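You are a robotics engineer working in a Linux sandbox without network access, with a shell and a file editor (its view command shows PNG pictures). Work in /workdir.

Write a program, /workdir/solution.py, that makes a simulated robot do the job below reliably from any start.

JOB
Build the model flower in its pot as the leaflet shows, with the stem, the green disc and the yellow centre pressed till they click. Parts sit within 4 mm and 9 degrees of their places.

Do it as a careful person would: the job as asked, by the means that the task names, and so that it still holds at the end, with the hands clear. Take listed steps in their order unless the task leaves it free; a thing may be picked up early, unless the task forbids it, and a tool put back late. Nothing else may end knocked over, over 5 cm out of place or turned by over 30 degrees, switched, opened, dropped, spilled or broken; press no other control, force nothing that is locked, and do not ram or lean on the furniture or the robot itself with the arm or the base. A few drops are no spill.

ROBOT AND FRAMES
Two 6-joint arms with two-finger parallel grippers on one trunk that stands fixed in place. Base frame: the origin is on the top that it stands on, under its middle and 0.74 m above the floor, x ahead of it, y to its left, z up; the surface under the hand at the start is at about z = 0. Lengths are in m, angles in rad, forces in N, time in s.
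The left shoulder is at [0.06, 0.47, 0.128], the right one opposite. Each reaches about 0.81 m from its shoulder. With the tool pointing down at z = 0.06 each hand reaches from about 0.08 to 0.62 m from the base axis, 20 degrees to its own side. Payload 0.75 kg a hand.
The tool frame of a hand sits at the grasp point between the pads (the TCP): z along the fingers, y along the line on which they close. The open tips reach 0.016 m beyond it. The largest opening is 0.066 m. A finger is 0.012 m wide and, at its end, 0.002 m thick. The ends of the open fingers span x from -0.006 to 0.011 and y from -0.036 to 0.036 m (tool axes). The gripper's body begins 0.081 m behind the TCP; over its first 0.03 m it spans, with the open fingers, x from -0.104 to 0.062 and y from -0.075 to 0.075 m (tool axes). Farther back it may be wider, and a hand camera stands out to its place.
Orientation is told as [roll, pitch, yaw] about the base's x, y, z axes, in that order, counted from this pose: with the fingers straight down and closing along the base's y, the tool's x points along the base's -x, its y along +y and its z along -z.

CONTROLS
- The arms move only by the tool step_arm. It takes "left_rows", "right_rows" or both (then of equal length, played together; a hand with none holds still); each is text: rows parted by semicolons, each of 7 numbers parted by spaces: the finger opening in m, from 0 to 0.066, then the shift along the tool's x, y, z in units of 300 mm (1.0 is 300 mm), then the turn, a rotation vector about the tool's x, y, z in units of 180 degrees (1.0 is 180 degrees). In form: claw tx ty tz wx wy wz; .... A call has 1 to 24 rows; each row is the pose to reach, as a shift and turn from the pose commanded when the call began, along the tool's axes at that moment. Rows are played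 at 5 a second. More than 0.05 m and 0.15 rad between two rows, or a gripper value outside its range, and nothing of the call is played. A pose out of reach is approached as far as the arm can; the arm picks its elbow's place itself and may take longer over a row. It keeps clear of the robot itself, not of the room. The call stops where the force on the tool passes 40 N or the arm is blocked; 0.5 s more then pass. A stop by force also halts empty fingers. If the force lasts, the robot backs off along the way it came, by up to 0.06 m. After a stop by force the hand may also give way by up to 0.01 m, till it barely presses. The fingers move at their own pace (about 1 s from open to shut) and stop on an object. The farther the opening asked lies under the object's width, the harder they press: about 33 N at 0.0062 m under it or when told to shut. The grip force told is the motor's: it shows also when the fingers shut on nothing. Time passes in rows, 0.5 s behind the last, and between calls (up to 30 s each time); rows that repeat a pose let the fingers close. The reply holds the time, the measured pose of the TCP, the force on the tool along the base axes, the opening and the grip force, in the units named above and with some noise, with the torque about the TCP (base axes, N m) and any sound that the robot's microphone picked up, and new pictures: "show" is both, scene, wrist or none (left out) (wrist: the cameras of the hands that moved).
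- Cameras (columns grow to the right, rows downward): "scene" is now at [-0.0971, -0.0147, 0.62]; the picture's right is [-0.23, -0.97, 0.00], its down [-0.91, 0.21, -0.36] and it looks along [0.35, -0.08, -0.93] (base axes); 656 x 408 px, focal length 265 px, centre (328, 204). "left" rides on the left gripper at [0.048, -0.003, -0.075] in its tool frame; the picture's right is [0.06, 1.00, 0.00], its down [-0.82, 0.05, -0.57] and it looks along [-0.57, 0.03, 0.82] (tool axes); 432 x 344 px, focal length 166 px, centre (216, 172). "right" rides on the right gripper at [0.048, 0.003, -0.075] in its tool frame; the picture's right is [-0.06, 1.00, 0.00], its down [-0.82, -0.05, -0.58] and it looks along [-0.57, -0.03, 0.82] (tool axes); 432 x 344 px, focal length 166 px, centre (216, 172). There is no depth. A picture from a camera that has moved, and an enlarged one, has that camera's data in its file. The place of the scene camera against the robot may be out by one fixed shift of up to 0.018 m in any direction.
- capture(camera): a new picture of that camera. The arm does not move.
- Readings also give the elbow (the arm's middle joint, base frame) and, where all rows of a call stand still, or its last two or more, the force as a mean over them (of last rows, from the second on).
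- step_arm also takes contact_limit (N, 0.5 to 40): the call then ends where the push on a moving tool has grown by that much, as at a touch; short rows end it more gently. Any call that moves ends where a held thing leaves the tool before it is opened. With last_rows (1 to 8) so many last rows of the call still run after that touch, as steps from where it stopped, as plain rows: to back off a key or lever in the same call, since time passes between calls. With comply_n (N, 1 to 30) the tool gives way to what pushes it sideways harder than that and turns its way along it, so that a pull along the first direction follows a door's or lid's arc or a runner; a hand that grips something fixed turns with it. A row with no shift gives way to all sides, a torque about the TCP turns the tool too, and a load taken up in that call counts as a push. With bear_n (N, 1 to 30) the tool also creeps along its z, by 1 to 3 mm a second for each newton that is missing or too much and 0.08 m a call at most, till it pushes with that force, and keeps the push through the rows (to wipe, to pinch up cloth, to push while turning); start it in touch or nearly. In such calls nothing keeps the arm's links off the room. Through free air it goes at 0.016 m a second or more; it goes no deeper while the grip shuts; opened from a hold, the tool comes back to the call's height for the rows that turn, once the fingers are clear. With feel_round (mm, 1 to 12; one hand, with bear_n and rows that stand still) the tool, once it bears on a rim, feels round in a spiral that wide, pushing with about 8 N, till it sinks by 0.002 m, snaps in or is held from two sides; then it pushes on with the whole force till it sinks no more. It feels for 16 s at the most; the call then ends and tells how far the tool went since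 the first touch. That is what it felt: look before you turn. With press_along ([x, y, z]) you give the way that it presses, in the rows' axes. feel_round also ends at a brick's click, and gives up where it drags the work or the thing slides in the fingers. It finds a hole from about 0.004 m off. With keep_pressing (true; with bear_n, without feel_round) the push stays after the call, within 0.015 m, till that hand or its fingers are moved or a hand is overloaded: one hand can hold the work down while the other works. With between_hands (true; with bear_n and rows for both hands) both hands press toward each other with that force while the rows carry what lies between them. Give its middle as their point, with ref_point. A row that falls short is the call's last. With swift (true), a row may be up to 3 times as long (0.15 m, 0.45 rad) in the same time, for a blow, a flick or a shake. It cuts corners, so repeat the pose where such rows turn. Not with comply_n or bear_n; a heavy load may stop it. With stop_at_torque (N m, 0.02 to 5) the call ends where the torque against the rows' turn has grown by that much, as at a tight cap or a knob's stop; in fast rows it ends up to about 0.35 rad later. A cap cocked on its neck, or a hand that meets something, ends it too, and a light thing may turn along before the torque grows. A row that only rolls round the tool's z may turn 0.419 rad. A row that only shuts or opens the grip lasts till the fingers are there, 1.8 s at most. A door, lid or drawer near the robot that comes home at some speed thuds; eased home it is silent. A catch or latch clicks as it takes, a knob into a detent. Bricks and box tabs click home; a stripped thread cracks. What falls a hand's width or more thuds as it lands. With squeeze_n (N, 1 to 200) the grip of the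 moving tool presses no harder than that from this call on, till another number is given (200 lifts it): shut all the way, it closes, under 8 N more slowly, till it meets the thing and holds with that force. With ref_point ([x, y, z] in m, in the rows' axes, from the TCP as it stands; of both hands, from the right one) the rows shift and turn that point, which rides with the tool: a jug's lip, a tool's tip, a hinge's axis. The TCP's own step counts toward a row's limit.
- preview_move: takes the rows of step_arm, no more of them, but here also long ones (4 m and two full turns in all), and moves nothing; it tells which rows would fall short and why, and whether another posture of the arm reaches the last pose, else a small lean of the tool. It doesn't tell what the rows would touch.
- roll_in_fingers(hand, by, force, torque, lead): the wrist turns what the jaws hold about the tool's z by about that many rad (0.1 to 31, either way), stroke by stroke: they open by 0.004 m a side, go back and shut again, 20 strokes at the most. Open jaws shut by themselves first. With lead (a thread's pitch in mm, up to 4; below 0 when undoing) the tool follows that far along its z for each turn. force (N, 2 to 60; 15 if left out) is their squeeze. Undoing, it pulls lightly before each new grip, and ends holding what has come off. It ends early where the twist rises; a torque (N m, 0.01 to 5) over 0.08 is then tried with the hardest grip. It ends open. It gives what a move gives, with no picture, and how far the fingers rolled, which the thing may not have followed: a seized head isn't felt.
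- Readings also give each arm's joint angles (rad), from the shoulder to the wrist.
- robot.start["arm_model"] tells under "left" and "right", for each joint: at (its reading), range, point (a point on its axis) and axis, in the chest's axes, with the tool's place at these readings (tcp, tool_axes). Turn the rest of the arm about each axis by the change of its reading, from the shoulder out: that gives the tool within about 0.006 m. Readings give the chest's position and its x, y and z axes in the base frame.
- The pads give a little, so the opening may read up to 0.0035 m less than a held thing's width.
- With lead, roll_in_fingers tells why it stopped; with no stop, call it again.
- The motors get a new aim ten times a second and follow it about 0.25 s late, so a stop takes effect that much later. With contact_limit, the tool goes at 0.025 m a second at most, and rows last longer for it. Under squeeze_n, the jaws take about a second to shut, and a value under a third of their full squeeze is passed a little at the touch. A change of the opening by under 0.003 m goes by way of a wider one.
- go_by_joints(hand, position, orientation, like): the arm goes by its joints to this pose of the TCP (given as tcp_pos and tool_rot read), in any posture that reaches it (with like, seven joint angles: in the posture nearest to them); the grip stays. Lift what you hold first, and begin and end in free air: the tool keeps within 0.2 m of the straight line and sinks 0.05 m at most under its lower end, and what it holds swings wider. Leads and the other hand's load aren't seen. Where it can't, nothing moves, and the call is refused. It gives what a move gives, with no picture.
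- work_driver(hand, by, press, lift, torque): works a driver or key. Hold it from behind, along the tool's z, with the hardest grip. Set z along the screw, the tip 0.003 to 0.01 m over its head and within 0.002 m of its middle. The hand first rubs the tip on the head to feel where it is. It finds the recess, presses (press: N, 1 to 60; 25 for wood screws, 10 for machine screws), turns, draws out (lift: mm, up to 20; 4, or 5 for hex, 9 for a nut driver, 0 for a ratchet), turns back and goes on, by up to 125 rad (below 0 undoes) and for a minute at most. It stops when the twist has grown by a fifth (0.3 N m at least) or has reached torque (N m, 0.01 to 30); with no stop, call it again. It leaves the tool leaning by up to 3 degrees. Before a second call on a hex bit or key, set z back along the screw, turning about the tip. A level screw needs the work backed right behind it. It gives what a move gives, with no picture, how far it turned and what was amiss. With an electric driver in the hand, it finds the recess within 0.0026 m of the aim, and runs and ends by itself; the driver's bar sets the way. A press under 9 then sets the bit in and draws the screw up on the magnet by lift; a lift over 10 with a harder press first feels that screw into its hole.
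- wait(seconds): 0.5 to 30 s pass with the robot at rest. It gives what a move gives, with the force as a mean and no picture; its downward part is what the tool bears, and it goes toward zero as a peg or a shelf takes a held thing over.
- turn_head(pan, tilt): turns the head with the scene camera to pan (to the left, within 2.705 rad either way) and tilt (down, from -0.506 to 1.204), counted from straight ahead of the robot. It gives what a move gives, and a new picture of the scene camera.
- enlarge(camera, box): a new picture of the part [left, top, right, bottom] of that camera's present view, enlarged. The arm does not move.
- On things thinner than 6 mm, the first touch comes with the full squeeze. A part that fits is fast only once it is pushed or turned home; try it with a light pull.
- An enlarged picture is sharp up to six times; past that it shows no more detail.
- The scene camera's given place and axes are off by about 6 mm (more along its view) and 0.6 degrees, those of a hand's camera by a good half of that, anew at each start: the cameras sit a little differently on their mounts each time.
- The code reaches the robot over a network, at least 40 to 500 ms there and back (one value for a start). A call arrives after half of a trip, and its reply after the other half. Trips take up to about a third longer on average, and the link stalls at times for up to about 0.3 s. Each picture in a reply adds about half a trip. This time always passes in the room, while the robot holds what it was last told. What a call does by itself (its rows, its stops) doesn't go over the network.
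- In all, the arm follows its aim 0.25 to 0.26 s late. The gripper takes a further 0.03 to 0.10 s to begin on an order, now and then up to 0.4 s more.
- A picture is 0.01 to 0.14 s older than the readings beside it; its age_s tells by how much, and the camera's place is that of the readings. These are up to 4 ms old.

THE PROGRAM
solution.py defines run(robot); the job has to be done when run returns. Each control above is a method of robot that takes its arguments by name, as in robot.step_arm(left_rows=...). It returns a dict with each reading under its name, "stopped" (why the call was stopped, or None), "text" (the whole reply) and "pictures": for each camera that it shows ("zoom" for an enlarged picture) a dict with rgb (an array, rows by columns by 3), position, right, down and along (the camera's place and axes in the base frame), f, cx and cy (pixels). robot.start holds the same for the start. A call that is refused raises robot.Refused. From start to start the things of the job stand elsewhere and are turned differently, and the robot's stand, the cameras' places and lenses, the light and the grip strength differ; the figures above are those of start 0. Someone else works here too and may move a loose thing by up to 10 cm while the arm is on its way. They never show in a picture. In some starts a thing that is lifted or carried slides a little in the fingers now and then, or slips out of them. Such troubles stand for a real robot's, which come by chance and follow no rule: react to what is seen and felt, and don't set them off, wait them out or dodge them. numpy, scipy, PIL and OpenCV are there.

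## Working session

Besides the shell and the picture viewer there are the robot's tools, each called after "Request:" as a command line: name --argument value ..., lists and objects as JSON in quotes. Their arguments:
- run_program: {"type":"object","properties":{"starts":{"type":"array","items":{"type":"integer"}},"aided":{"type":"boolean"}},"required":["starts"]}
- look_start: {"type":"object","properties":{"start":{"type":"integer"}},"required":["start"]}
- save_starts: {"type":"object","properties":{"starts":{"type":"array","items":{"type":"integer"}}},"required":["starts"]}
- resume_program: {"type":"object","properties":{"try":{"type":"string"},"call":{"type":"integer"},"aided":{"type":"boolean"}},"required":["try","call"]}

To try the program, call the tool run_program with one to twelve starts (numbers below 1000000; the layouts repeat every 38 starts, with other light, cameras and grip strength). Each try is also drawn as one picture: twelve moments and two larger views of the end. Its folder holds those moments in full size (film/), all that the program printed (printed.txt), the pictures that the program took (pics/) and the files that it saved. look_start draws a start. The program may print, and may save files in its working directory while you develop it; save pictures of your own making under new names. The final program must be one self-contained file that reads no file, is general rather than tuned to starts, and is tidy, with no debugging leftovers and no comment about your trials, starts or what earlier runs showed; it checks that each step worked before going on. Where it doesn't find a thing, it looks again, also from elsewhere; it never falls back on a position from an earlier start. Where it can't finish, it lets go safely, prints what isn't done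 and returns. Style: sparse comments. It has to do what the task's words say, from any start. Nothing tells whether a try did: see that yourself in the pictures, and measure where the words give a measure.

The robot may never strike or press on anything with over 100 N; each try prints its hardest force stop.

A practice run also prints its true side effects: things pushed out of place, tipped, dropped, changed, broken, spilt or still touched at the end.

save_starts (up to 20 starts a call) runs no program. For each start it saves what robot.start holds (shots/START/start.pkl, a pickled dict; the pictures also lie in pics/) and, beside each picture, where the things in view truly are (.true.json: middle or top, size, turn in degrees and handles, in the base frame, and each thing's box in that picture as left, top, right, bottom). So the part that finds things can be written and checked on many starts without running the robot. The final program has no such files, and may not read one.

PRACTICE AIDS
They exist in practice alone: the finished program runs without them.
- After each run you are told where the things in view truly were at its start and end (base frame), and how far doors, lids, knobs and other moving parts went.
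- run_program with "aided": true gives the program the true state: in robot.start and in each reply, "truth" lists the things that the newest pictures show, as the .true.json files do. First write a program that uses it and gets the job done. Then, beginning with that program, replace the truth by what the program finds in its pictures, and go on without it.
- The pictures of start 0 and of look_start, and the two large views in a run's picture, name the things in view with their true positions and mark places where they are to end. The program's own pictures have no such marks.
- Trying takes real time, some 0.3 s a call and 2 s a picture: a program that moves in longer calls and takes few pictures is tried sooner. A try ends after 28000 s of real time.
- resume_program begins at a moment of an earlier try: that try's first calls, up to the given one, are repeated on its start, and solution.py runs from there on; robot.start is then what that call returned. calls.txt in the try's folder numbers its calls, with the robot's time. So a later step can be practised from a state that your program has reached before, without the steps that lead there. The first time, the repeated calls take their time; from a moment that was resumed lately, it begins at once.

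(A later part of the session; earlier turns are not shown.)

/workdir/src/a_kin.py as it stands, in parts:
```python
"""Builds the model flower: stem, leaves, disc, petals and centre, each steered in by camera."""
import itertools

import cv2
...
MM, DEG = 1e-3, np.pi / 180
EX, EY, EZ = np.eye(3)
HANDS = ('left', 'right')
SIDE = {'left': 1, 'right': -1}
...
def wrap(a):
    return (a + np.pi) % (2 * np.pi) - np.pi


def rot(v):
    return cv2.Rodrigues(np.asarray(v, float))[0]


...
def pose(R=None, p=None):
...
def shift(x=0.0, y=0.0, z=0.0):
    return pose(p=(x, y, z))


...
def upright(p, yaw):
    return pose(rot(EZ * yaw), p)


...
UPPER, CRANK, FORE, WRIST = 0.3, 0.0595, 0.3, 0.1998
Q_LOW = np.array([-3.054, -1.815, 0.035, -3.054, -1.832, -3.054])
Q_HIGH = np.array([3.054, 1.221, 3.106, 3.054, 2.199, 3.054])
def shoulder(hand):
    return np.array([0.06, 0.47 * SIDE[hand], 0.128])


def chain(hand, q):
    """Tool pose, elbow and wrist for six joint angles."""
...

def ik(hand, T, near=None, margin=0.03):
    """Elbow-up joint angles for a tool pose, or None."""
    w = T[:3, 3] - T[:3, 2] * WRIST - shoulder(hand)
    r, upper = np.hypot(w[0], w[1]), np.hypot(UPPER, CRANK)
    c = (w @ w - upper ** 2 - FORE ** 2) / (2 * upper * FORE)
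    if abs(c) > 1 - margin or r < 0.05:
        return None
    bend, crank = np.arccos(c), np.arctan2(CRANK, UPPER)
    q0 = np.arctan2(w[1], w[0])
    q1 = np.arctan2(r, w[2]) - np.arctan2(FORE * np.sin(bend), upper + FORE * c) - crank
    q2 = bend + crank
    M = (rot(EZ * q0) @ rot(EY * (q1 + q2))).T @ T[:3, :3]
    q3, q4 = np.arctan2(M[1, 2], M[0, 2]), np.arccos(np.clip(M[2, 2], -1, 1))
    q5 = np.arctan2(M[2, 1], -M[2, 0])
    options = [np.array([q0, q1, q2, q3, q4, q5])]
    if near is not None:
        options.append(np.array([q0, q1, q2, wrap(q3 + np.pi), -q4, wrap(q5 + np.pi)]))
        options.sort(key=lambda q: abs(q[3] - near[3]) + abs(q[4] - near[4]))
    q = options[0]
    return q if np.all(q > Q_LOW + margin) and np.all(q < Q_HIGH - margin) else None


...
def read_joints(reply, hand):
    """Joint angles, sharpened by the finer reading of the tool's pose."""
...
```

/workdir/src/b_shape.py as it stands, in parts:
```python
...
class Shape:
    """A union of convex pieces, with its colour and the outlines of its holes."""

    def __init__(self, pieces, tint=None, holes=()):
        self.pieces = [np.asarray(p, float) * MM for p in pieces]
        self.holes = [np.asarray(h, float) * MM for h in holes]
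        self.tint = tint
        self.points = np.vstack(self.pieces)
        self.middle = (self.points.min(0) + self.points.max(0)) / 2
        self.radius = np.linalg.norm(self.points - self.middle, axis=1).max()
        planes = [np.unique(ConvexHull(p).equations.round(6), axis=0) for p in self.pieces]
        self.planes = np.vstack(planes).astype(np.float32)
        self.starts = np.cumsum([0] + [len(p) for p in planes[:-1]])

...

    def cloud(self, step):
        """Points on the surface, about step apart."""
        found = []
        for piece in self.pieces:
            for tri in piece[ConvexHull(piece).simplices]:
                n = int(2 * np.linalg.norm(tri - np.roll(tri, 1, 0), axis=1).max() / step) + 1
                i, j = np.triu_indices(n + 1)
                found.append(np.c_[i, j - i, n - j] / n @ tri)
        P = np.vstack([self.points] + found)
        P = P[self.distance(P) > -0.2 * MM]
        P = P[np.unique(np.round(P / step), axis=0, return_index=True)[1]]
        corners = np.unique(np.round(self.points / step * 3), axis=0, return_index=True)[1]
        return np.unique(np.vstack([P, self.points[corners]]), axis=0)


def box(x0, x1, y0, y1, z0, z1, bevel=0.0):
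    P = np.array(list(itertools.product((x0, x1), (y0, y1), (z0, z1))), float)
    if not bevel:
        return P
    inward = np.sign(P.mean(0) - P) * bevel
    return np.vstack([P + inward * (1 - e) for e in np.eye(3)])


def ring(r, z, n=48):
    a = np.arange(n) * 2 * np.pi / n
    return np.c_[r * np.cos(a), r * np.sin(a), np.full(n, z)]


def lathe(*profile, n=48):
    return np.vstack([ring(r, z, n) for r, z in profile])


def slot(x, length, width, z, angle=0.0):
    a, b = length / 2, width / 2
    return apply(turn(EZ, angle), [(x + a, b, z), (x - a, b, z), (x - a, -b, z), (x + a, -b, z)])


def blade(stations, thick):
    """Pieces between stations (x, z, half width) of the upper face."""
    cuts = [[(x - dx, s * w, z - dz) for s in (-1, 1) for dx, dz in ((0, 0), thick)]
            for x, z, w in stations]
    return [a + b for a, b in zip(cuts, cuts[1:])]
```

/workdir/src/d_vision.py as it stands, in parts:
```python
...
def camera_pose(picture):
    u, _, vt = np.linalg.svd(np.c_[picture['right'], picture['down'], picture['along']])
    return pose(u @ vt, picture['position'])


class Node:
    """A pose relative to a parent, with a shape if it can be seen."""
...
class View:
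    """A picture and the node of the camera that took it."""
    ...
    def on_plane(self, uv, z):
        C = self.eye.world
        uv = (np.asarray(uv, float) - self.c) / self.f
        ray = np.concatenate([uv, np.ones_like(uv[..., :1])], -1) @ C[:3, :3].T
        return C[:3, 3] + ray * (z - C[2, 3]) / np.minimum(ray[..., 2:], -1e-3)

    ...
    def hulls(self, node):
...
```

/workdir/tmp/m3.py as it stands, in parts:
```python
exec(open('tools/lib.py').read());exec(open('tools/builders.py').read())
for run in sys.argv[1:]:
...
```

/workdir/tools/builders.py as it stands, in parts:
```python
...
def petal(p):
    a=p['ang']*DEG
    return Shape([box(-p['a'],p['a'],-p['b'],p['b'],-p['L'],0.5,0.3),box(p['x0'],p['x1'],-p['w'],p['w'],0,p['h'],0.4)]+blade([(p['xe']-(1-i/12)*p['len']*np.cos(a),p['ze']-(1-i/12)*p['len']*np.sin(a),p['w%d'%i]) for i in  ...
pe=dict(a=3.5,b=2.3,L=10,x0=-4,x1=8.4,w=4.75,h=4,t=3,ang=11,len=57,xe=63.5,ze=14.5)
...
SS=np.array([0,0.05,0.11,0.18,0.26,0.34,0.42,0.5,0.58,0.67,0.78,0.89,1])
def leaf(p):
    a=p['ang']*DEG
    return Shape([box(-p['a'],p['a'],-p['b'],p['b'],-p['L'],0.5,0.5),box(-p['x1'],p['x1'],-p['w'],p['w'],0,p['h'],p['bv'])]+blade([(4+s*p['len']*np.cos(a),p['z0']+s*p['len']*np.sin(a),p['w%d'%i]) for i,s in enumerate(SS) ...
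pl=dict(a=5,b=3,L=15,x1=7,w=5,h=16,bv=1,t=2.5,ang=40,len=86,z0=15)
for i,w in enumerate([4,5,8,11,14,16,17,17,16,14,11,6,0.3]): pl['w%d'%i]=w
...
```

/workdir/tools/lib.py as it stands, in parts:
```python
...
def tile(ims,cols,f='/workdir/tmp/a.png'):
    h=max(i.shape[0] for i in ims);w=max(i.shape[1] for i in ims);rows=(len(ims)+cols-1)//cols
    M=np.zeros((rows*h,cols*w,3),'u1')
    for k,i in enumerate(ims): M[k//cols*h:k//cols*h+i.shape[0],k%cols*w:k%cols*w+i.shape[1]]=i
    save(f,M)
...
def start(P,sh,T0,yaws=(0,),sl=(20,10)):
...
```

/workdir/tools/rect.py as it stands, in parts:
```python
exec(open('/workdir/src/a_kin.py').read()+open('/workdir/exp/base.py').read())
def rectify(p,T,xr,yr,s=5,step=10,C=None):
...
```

View /workdir/start0/pics/000_scene.png

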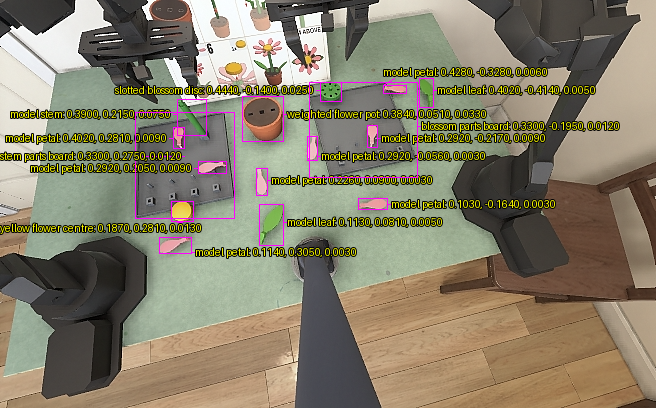

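```bash
cd /workdir && cat tmp/m2.py; ls runs/007_start6/pics | head -80; python -c "
import pickle
a=pickle.load(open('tmp/allt.pkl','rb'))
print(type(a)); x=a[0]
for o in (x if isinstance(x,list) else x.values()): print(o)
" | cut -c1-330
```

```text
exec(open('tools/lib.py').read())
F=[q for q in pics('007_start6') if q[0]=='fingers']
def wedge(p):
    return np.array([(x,y,16) for x in (p['xa'],p['xb']) for y in (p['y0'],p['t0'])]+[(x,y,-25) for x in (p['xa2'],p['xb2']) for y in (p['yi'],p['yo'])])
p=dict(xa=-3,xb=8,y0=0,t0=1.5,xa2=-18,xb2=18,yi=4,yo=20)
base=np.vstack([box(-22,21,4,26,-42,-24),box(-31,31,5,29,-66,-46)])
def bases(g): return Shape([(base+[0,g/2,0])*[1,s,1] for s in (1,-1)])
def fing(p,g): return Shape([(wedge(p)+[0,g/2,0])*[1,s,1] for s in (1,-1)],'black')
eye=Node(inv(F[0][2]['left'])@camera_pose(F[0][1])); M0=eye.T.copy()
from scipy.optimize import least_squares
S=[Sight(View(q[1],eye),Node(shape=fing(p,q[3][3]['left_opening']*1e3)),[Node(shape=bases(q[3][3]['left_opening']*1e3))]) for q in F[:4]]
G=[q[3][3]['left_opening']*1e3 for q in F[:4]]
names=['xa','t0','xa2','xb2','yi','yo']
def cost(p):
    for s,g in zip(S,G): s.node.shape=fing(p,g)
    fit(S,{eye:slack(3,0.4)},(4,3),{eye:M0})
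    e=np.concatenate([s.errors()[0] for s in S]);return np.mean(np.log(1+(e/0.4)**2))
fit(S,{eye:slack(3,0.4)},(12,8,5,3));c=cost(p)
for st in (2,1,1,.5,.5,.25,.25,0.1,0.1):
    for n in names:
        for d in (st,-st):
            q={**p,n:p[n]+d};c2=cost(q)
            if c2<c: p,c=q,c2;break
print(p,cost(p),ps(M0),ps(eye.T),[s.score() for s in S])
A=[crop(s,k=1) for s in S]
for st in range(0,38,3):
    s=pickle.load(open(f'shots/{st}/start.pkl','rb'));o=''
    for h in HANDS:
        eye=Node(inv(read_pose(s,h))@camera_pose(s['pictures'][h]));M0=eye.T.copy()
        si=Sight(View(s['pictures'][h],eye),Node(shape=fing(p,66)),[Node(shape=bases(66))]);fit([si],{eye:slack(3,0.4)},(12,8,5,3,3))
        o+=' %s %s -> %s %.2f |'%(h,(M0[:3,3]*1e3).round(1),ps(eye.T),si.score())
    print(st,o)
tile(A,4)
000_left.json
000_left.png
000_right.json
000_right.png
000_scene.json
000_scene.png
008_zoom.json
008_zoom.png
009_zoom.json
009_zoom.png
015_zoom.json
015_zoom.png
021_zoom.json
021_zoom.png
027_zoom.json
027_zoom.png
033_zoom.json
033_zoom.png
037_left.json
037_left.png
038_left.json
038_left.png
039_left.json
039_left.png
040_left.json
040_left.png
042_left.json
042_left.png
044_scene.json
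044_scene.png
047_zoom.json
047_zoom.png
048_zoom.json
048_zoom.png
050_zoom.json
050_zoom.png
051_zoom.json
051_zoom.png
054_zoom.json
054_zoom.png
056_zoom.json
056_zoom.png
<class 'dict'>
{'name': 'weighted flower pot', 'centre': [0.384, 0.051, 0.033], 'size': [0.098, 0.098, 0.066], 'yaw': 91.0, 'tilt': 0, 'foot_top_z': [0.0, 0.066], 'box': [269, 113, 326, 147]}
{'name': 'model petal', 'centre': [0.114, 0.305, 0.003], 'size': [0.068, 0.027, 0.024], 'yaw': 97.0, 'tilt': 18, 'foot_top_z': [-0.019, 0.025]}
{'name': 'model petal', 'centre': [0.292, 0.205, 0.009], 'size': [0.068, 0.027, 0.024], 'yaw': 88.0, 'tilt': 18, 'foot_top_z': [-0.013, 0.031], 'box': [362, 69, 405, 86]}
{'name': 'model petal', 'centre': [0.402, 0.281, 0.009], 'size': [0.068, 0.027, 0.024], 'yaw': 5.0, 'tilt': 18, 'foot_top_z': [-0.013, 0.031], 'box': [392, 116, 412, 141]}
{'name': 'model petal', 'centre': [0.226, 0.09, 0.003], 'size': [0.068, 0.027, 0.024], 'yaw': 177.0, 'tilt': 18, 'foot_top_z': [-0.019, 0.025], 'box': [318, 12, 339, 65]}
{'name': 'model petal', 'centre': [0.292, -0.217, 0.009], 'size': [0.068, 0.027, 0.024], 'yaw': -20.0, 'tilt': 18, 'foot_top_z': [-0.013, 0.031], 'box': [153, 81, 166, 117]}
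{'name': 'model petal', 'centre': [0.103, -0.164, 0.003], 'size': [0.068, 0.027, 0.024], 'yaw': -94.0, 'tilt': 18, 'foot_top_z': [-0.019, 0.025]}
{'name': 'model petal', 'centre': [0.428, -0.328, 0.006], 'size': [0.068, 0.027, 0.024], 'yaw': -93.0, 'tilt': 23, 'foot_top_z': [-0.018, 0.031]}
{'name': 'model petal', 'centre': [0.292, -0.056, 0.003], 'size': [0.068, 0.027, 0.024], 'yaw': 160.0, 'tilt': 18, 'foot_top_z': [-0.019, 0.025], 'box': [232, 72, 249, 110]}
{'name': 'model leaf', 'centre': [0.113, 0.081, 0.005], 'size': [0.079, 0.034, 0.083], 'yaw': -37.0, 'tilt': 50, 'foot_top_z': [-0.052, 0.063]}
{'name': 'model leaf', 'centre': [0.402, -0.414, 0.005], 'size': [0.079, 0.034, 0.083], 'yaw': -8.0, 'tilt': 50, 'foot_top_z': [-0.052, 0.063], 'box': [87, 132, 106, 161]}
{'name': 'model stem', 'centre': [0.39, 0.215, 0.075], 'size': [0.016, 0.016, 0.134], 'yaw': -90.0, 'tilt': 0, 'foot_top_z': [0.008, 0.142], 'box': [368, 128, 432, 160]}
{'name': 'slotted blossom disc', 'centre': [0.444, -0.14, 0.025], 'size': [0.058, 0.058, 0.038], 'yaw': -56.0, 'tilt': 0, 'foot_top_z': [0.006, 0.044], 'box': [194, 154, 218, 176]}
{'name': 'yellow flower centre', 'centre': [0.187, 0.281, 0.013], 'size': [0.046, 0.046, 0.022], 'yaw': 93.0, 'tilt': 10, 'foot_top_z': [-0.002, 0.028]}
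{'name': 'stem parts board', 'centre': [0.33, 0.275, 0.012], 'size': [0.23, 0.26, 0.024], 'yaw': -90.0, 'tilt': 0, 'foot_top_z': [0.0, 0.024], 'box': [332, 5, 432, 157]}
{'name': 'blossom parts board', 'centre': [0.33, -0.195, 0.012], 'size': [0.23, 0.26, 0.024], 'yaw': -90.0, 'tilt': 0, 'foot_top_z': [0.0, 0.024], 'box': [96, 34, 231, 169]}
```

```bash
cd /workdir && rm -f tmp/a.png && cat tools/mont.py && P=runs/007_start6/pics && python tools/mont.py tmp/a.png 3 1.0 $P/037_left.png $P/040_left.png $P/047_zoom.png $P/048_zoom.png $P/051_zoom.png $P/054_zoom.png
```

```text
import sys
from PIL import Image, ImageDraw
def mont(files,out,cols=2,scale=1.0,label=True):
    ims=[Image.open(f).convert('RGB') if isinstance(f,str) else Image.fromarray(f) for f in files]
    ims=[i.resize((int(i.width*scale),int(i.height*scale)),Image.LANCZOS) if scale!=1 else i for i in ims]
    w=max(i.width for i in ims);h=max(i.height for i in ims)
    rows=(len(ims)+cols-1)//cols
    M=Image.new('RGB',(w*cols,h*rows))
    for k,i in enumerate(ims):
        if label and isinstance(files[k],str): ImageDraw.Draw(i).text((2,2),files[k].split('/')[-1],fill=(255,255,0))
        M.paste(i,(w*(k%cols),h*(k//cols)))
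    M.save(out)
if __name__=='__main__':
    mont(sys.argv[4:],sys.argv[1],int(sys.argv[2]),float(sys.argv[3]))
```

View /workdir/tmp/a.png

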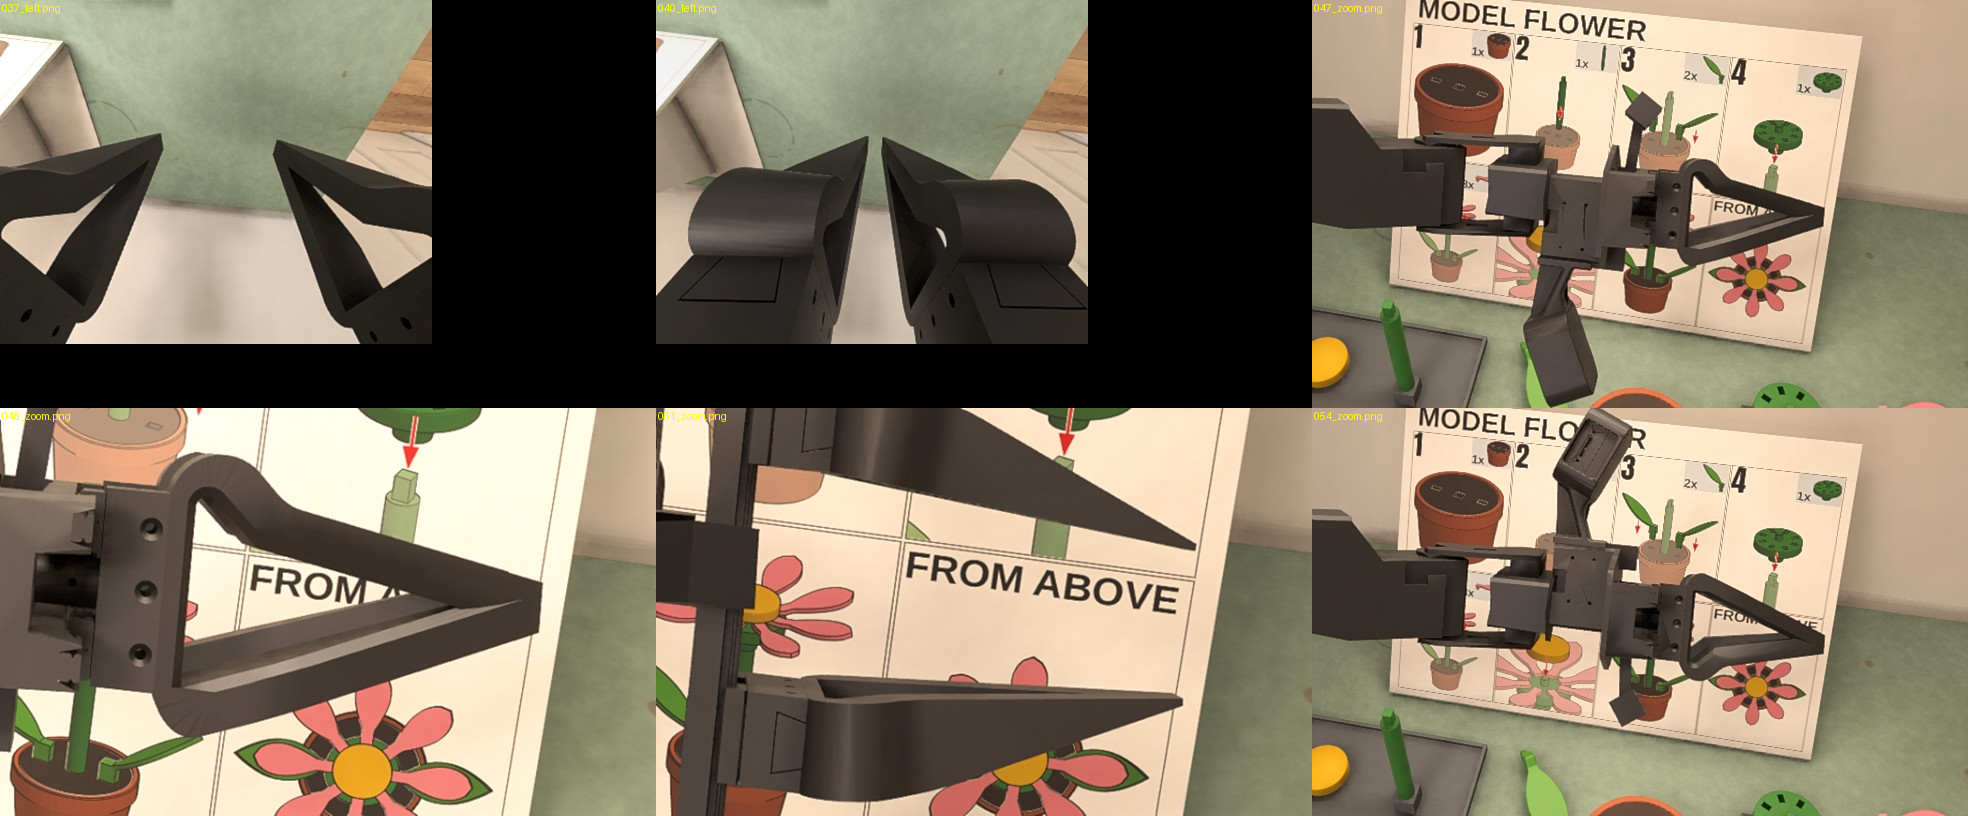

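```bash
cd /workdir && grep -E "^(left|right)" runs/008_start0/printed.txt runs/008_start36/printed.txt | cut -d: -f2; python - <<'E'
exec(open('tools/lib.py').read())
L=pickle.load(open('runs/008_start0/log.pkl','rb'))
r=[l for l in L if l[0]=='step_arm'][3][3]
print(r.keys()); print(r['text'][:1200])
E
```

```text
left [-0.28 -0.26  2.29  0.    1.11 -0.28] c [ 2.5 -7.7 -9.3  0.7  0.6 -0.7] d [ 2.1 14.9  7.   2.5  4.4 -0.1]
left [-1.28  0.48  0.97  0.    1.68 -1.28] c [ -0.7 -21.8 -13.9   1.    3.2  -4.4] d [ 2.5 21.   4.1  0.8  2.5  2.6]
left [-1.15  0.4   1.3  -0.44  0.75 -0.94] c [ -0.6 -25.7  -7.8   1.3  -2.7   0.3] d [ 1.5 23.   5.5  2.6  3.4 -3.5]
left [-0.28 -0.36  1.86  0.    1.64 -0.28] c [  2.2 -10.6  -7.9  -0.7   1.1   2.2] d [ 2.1 14.2  9.9  2.5  2.7  2.1]
right [ 0.28 -0.26  2.29  0.    1.11  0.28] c [  0.3 -12.5  -5.9   0.1   0.6   0.7] d [ 1.3 12.1  5.   0.4  4.7 -0.2]
right [0.84 0.09 1.9  0.   1.15 0.84] c [  1.  -16.7  -7.6  -3.8   0.2   1.9] d [ 2.2 16.6  5.7  1.5  3.7  1. ]
right [1.05 0.45 1.02 0.   1.67 1.05] c [  0.9 -21.6 -14.7  -1.5   4.3   1. ] d [ 1.7 19.9  4.4  3.5  3.3  3.3]
right [ 1.16  0.18  2.03  2.36  0.59 -0.96] c [ -1.4 -19.   -8.3   0.7   4.7   3.3] d [ 4.  16.2  5.1  0.2  1.1  1.1]
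left [-0.28 -0.26  2.29  0.    1.11 -0.28] c [ -0.  -10.3  -6.2  -0.9   1.6   1.5] d [ 1.8 14.3  4.3  1.2  5.5 -1. ]
left [-1.28  0.48  0.97  0.    1.68 -1.28] c [ -0.7 -25.1  -7.9   0.    2.7  -3.6] d [ 2.3 20.7  5.   3.1  2.7  3.8]
left [-1.15  0.4   1.3  -0.44  0.75 -0.94] c [ -0.6 -26.3  -6.   -0.3  -4.1  -3.1] d [ 2.5 19.2  7.8  0.6  2.2  0.1]
left [-0.28 -0.36  1.86  0.    1.64 -0.28] c [ -0.1 -11.2  -7.6   2.9   0.4  -2. ] d [ 3.  14.5  4.2  2.9  3.6  2.5]
right [ 0.28 -0.26  2.29  0.    1.11  0.28] c [ -3.  -11.6  -5.5   1.7  -0.3  -1.5] d [ 2.7 11.8  8.1  0.1  4.7  1.1]
right [0.84 0.09 1.9  0.   1.15 0.84] c [  2.  -15.1  -8.9  -0.7   2.5   3. ] d [ 2.2 16.2  7.5  3.9  4.   0.1]
right [1.05 0.45 1.02 0.   1.67 1.05] c [  1.7 -26.2  -5.1  -2.5  -2.3   1.5] d [ 2.4 19.3  6.2  2.4  4.4 -1. ]
right [ 1.16  0.18  2.03  2.36  0.59 -0.96] c [  0.4 -18.   -9.4   3.3   0.5   0.8] d [ 0.2 17.3  7.8 -6.5  5.6  5.4]
dict_keys(['stopped', 'text', 't', 'left_tcp_pos', 'left_tool_rot', 'left_wrist_force', 'left_moment', 'left_opening', 'left_gripper_force', 'left_joint angles', 'left_elbow', 'right_tcp_pos', 'right_tool_rot', 'right_wrist_force', 'right_moment', 'right_opening', 'right_gripper_force', 'right_joint angles', 'right_elbow', "left joints allow a turn about the tool's z of", 'chest position', 'chest axes', 'head pan, tilt', 'truth', 'pictures'])
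t: 13.7
left_tcp_pos: [0.2081, 0.011, 0.1471]
left_tool_rot: [0.138, 0.035, 0.0]
left_wrist_force: [-7.7, 25.9, -7.7]
left_moment: [-0.38, -0.11, -0.07]
left_opening: 0.0661
left_gripper_force: 0.0
left_joint angles: [1.262, 0.564, 0.0, 1.025, -0.009, 1.696, 1.26]
left_elbow: [0.1225, 0.2674, 0.3505]
right_tcp_pos: [0.3008, -0.3996, 0.2442]
right_tool_rot: [-0.007, 0.024, 0.0]
right_wrist_force: [5.8, 2.7, 3.2]
right_moment: [-0.15, 0.23, -0.05]
right_opening: 0.0661
right_gripper_force: 0.1
right_joint angles: [0.286, -0.339, 0.0, 1.866, 0.0, 1.641, 0.284]
right_elbow: [0.0197, -0.4817, 0.4332]
left joints allow a turn about the tool's z of: [4.189, -1.745]
chest position: [-0.0, 0.0002, 0.1281]
chest axes: [[1.0, 0.0, 0.0], [0.0, 1.0, 0.0], [0.0, 0.0, 1.0]]
head pan, tilt: [-0.229, 1.201]
```

```bash
cd /workdir && python - <<'E'
import re
s=open('src/a_kin.py').read()
s=s.replace('''def ik(hand, T, near=None, margin=0.03):''','''def ik(hand, T, margin=0.03):''')
s=s.replace('''    options = [np.array([q0, q1, q2, q3, q4, q5])]
    if near is not None:
        options.append(np.array([q0, q1, q2, wrap(q3 + np.pi), -q4, wrap(q5 + np.pi)]))
        options.sort(key=lambda q: abs(q[3] - near[3]) + abs(q[4] - near[4]))
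    q = options[0]
''','''    q = np.array([q0, q1, q2, q3, q4, q5])
''')
s=s.replace("Q_LOW = np.array([-3.054, -1.815, 0.035, -3.054, -1.832, -3.054])","Q_LOW = np.array([-3.054, -1.815, 0.035, -3.054, 0.15, -3.054])")
s=s.replace("import itertools\n","import functools\nimport itertools\n")
open('src/a_kin.py','w').write(s)
s=open('src/b_shape.py').read()
s=s.replace("def __init__(self, pieces, tint=None, holes=()):","def __init__(self, pieces, tint=None, holes=(), step=4):")
s=s.replace("self.tint = tint\n","self.tint, self.step = tint, step * MM\n")
s=s.replace('''    def cloud(self, step):
        """Points on the surface, about step apart."""
        found = []
''','''    @functools.cached_property
    def dots(self):
        """Points spread over the surface."""
        found, step = [], self.step
''')
s=s.replace("        self.middle = (self.points.min(0) + self.points.max(0)) / 2\n","        self.low, self.high = self.points.min(0), self.points.max(0)\n        self.middle = (self.low + self.high) / 2\n")
s=s[:s.index("def blade(")]+'''def blade(tip, slope, thick, stations):
    """A flat blade; stations are (distance from the tip, half width)."""
    c, s = np.cos(slope * DEG), np.sin(slope * DEG)
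    cuts = [[(tip[0] - d * c + t * s, side * w, tip[1] - d * s - t * c) for side in (-1, 1) for t in (0, thick)]
            for d, w in stations]
    return [a + b for a, b in zip(cuts, cuts[1:])]
'''
open('src/b_shape.py','w').write(s)
s=open('tools/builders.py').read()
s=s.replace("blade([(p['xe']-(1-i/12)*p['len']*np.cos(a),p['ze']-(1-i/12)*p['len']*np.sin(a),p['w%d'%i]) for i in range(13)],(-p['t']*np.sin(a),p['t']*np.cos(a)))","blade((p['xe'],p['ze']),p['ang'],p['t'],[((1-i/12)*p['len'],p['w%d'%i]) for i in range(13)])")
s=s.replace("blade([(4+s*p['len']*np.cos(a),p['z0']+s*p['len']*np.sin(a),p['w%d'%i]) for i,s in enumerate(SS)],(-p['t']*np.sin(a),p['t']*np.cos(a)))","blade((p['xe'],p['ze']),p['ang'],p['t'],[((1-s)*86,p['w%d'%i]) for i,s in enumerate(SS)])")
s=s.replace("ang=40,len=86,z0=15","ang=40,xe=70,ze=69")
open('tools/builders.py','w').write(s)
E
cat > src/c_parts.py <<'E'


SOIL, STEM_LENGTH, DISC_RISE, CENTRE_RISE = 65.2, 104, 28, 0
LEAF_PLACE, PETAL_PLACE = 27.5, 21.05

POT = Shape([lathe((48.3, 66), (49, 65.3), (49, 50.5)), lathe((46.4, 50.5), (39.9, 0))], 'clay',
            [slot(0, 10.5, 10.5, SOIL)] + [slot(LEAF_PLACE, 10.5, 6.55, SOIL, a) for a in (0, np.pi)], 5)
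STEM = Shape([lathe((7.5, 0), (8, 0.5), (8, STEM_LENGTH - 0.5), (7.5, STEM_LENGTH), n=32),
              box(-5, 5, -5, 5, -16, 1, 0.6), box(-4.05, 4.05, -4.05, 4.05, STEM_LENGTH - 1, 118, 0.6)], 'green')
LEAF = Shape([box(-4.9, 4.9, -3, 3, -15, 0.5, 0.5), box(-7, 7, -4.9, 4.9, 0, 15.6, 1)]
             + blade((70, 69), 40, 2.4, [(86, 4), (81.7, 5), (76.5, 8), (70.5, 11), (63.6, 14), (56.8, 16), (50, 17),
                                         (43, 17), (36, 16), (28.4, 14), (19, 11), (9.5, 6), (0, 0.3)]), 'green')
DISC = Shape([lathe((28.4, 0), (29, -0.6), (29, -11.2), (28.4, -11.8)), lathe((4.5, 0), (4.5, 9), (3.5, 10), n=20),
              lathe((10, -11.8), (10, -28), n=24)], 'green',
             [slot(PETAL_PLACE, 7.95, 5.55, 0, k * np.pi / 4) for k in range(8)] + [slot(0, 8.6, 8.6, -28)[::-1]])
PETAL = Shape([box(-3.5, 3.5, -2.3, 2.3, -10, 0.5, 0.3), box(-4, 8.7, -4.72, 4.72, 0, 3.8, 0.4)]
              + blade((63.5, 14.5), 11.1, 3.07, zip([57.5] + list(np.linspace(54.4, 0, 13)[1:]), (
                  4.45, 4.69, 6.82, 8.76, 10.43, 11.82, 12.75, 13.23, 13.2, 12.26, 10.54, 7.4, 0.31))), 'pink')
CENTRE = Shape([lathe((22.4, 5), (23, 5.6), (23, 16.2), (22, 17), (15, 19.5), (8, 21.3), (1, 22), n=36),
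                lathe((10, 0), (10, 6), n=24)], 'yellow', [ring(5, 0, 16)[::-1]])


def board(*stands):
    """A parts board with its rim, petal stands and other stands (x, y, length, width, height)."""
    stands += tuple(s for x in (-79.5, -26.5, 26.5, 79.5) for s in ((x, -101, 15, 17, 18), (x, -59, 5, 2, 22)))
    stands += tuple(s for k in (-1, 1) for s in ((113 * k, 0, 4, 260, 9), (0, 128 * k, 230, 4, 9)))
    return Shape([box(x - a / 2, x + a / 2, y - b / 2, y + b / 2, 0, h)
                  for x, y, a, b, h in ((0, 0, 230, 260, 6),) + stands], 'grey', step=7)


BOARDS = (board((-68, 18, 16, 19, 24), (60, 60, 20, 20, 24)), board((71, 18, 16, 19, 24), (-58, 60, 7, 7, 12)))
LEAFLET = Shape([np.vstack([box(-210, 210, -97, 97, 0, 10), box(-210, 210, 20, 97, 250, 265)])], step=18)

WEDGE = [(x, y, 16) for x in (-2, 8) for y in (0, 1.05)] + [(x, y, -25) for x in (-16.6, 15.6) for y in (4, 21.25)]
KNUCKLE = [box(-22, 21, 4, 26, -42, -24), box(-31, 31, 5, 29, -66, -42), box(-22, 22, 5, 29, -82, -66)]
FINGERS = {s: Shape([np.multiply(p, (1, s, 1)) for p in [WEDGE] + KNUCKLE], step=6) for s in (1, -1)}
PALM = Shape([box(-20, 29, -76, 76, -110, -81), box(29, 66, -11, 11, -102, -80), box(-42, 12, -22, 22, -145, -92),
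              box(-122, -42, -25, 25, -150, -100), box(-38, 38, -38, 38, -225, -145)], step=14)
UPPER_LINK = Shape([box(-30, 30, -50, 50, -20, 320), box(0, 85, -50, 50, 265, 330)], step=25)
FORE_LINK = Shape([box(-38, 38, -50, 50, -25, 270)], step=22)
ARM_BASE = Shape([lathe((108, 0), (108, 18), n=8), lathe((80, 0), (80, 80), (62, 150), n=12),
                  box(-190, 0, -75, 75, 0, 75)], step=20)
MAST = Shape([box(-45, 45, -45, 45, 0, 15), box(-22, 22, -22, 22, 0, 600), box(-60, 60, -70, 70, 560, 680)], step=20)
E
cat > tmp/m4.py <<'E'
exec(open('tools/lib.py').read())
t=time.time()
for n in 'POT STEM LEAF DISC PETAL CENTRE LEAFLET PALM UPPER_LINK FORE_LINK ARM_BASE MAST'.split(): print(n,len(eval(n).dots),len(eval(n).planes),end='; ')
print(len(BOARDS[0].dots),len(FINGERS[1].dots),time.time()-t)
A=pickle.load(open('tmp/allt.pkl','rb'))
ims=[]
for st in (0,7):
    s=pickle.load(open(f'shots/{st}/start.pkl','rb'));p=s['pictures']['scene'];v=View(p,Node(camera_pose(p)))
    print(st,p['position'],s['head pan, tilt'],v.on_plane([316,257],0))
    N=[]
    for h in HANDS:
        q=read_joints(s,h);T,e,w=chain(h,q);R=rot(EZ*q[0])@rot(EY*q[1])
        N+=[Node(T,shape=PALM),Node(pose(R,shoulder(h)),shape=UPPER_LINK),Node(pose(R@rot(EY*q[2]),e),shape=FORE_LINK),Node(shift(.06,.47*SIDE[h]),shape=ARM_BASE)]
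    for o in A[st]:
        if 'leaflet' in o['name']: N.append(Node(upright([*o['centre'][:2],0],o['yaw']*DEG),shape=LEAFLET))
    im=cv2.resize(p['rgb'],None,fx=1.3,fy=1.3)
    for n in N:
        for _,uv in v.hulls(n): cv2.polylines(im,[np.round(uv*1.3).astype('i4')],True,(255,255,0))
    ims.append(im)
tile(ims,2)
E
rm -f tmp/a.png; python tmp/m4.py
```

```text
POT 1791 148; STEM 582 150; LEAF 427 124; DISC 728 214; PETAL 237 124; CENTRE 493 244; LEAFLET 1393 7; PALM 486 30; UPPER_LINK 210 12; FORE_LINK 242 6; ARM_BASE 541 42; MAST 526 18; 2742 438 0.5330474376678467
0 [-0.097 -0.015  0.62 ] [-0.229, 1.201] [ 0.014 -0.013  0.   ]
7 [-0.086 -0.012  0.628] [-0.159, 1.087] [ 0.12  -0.021  0.   ]
```

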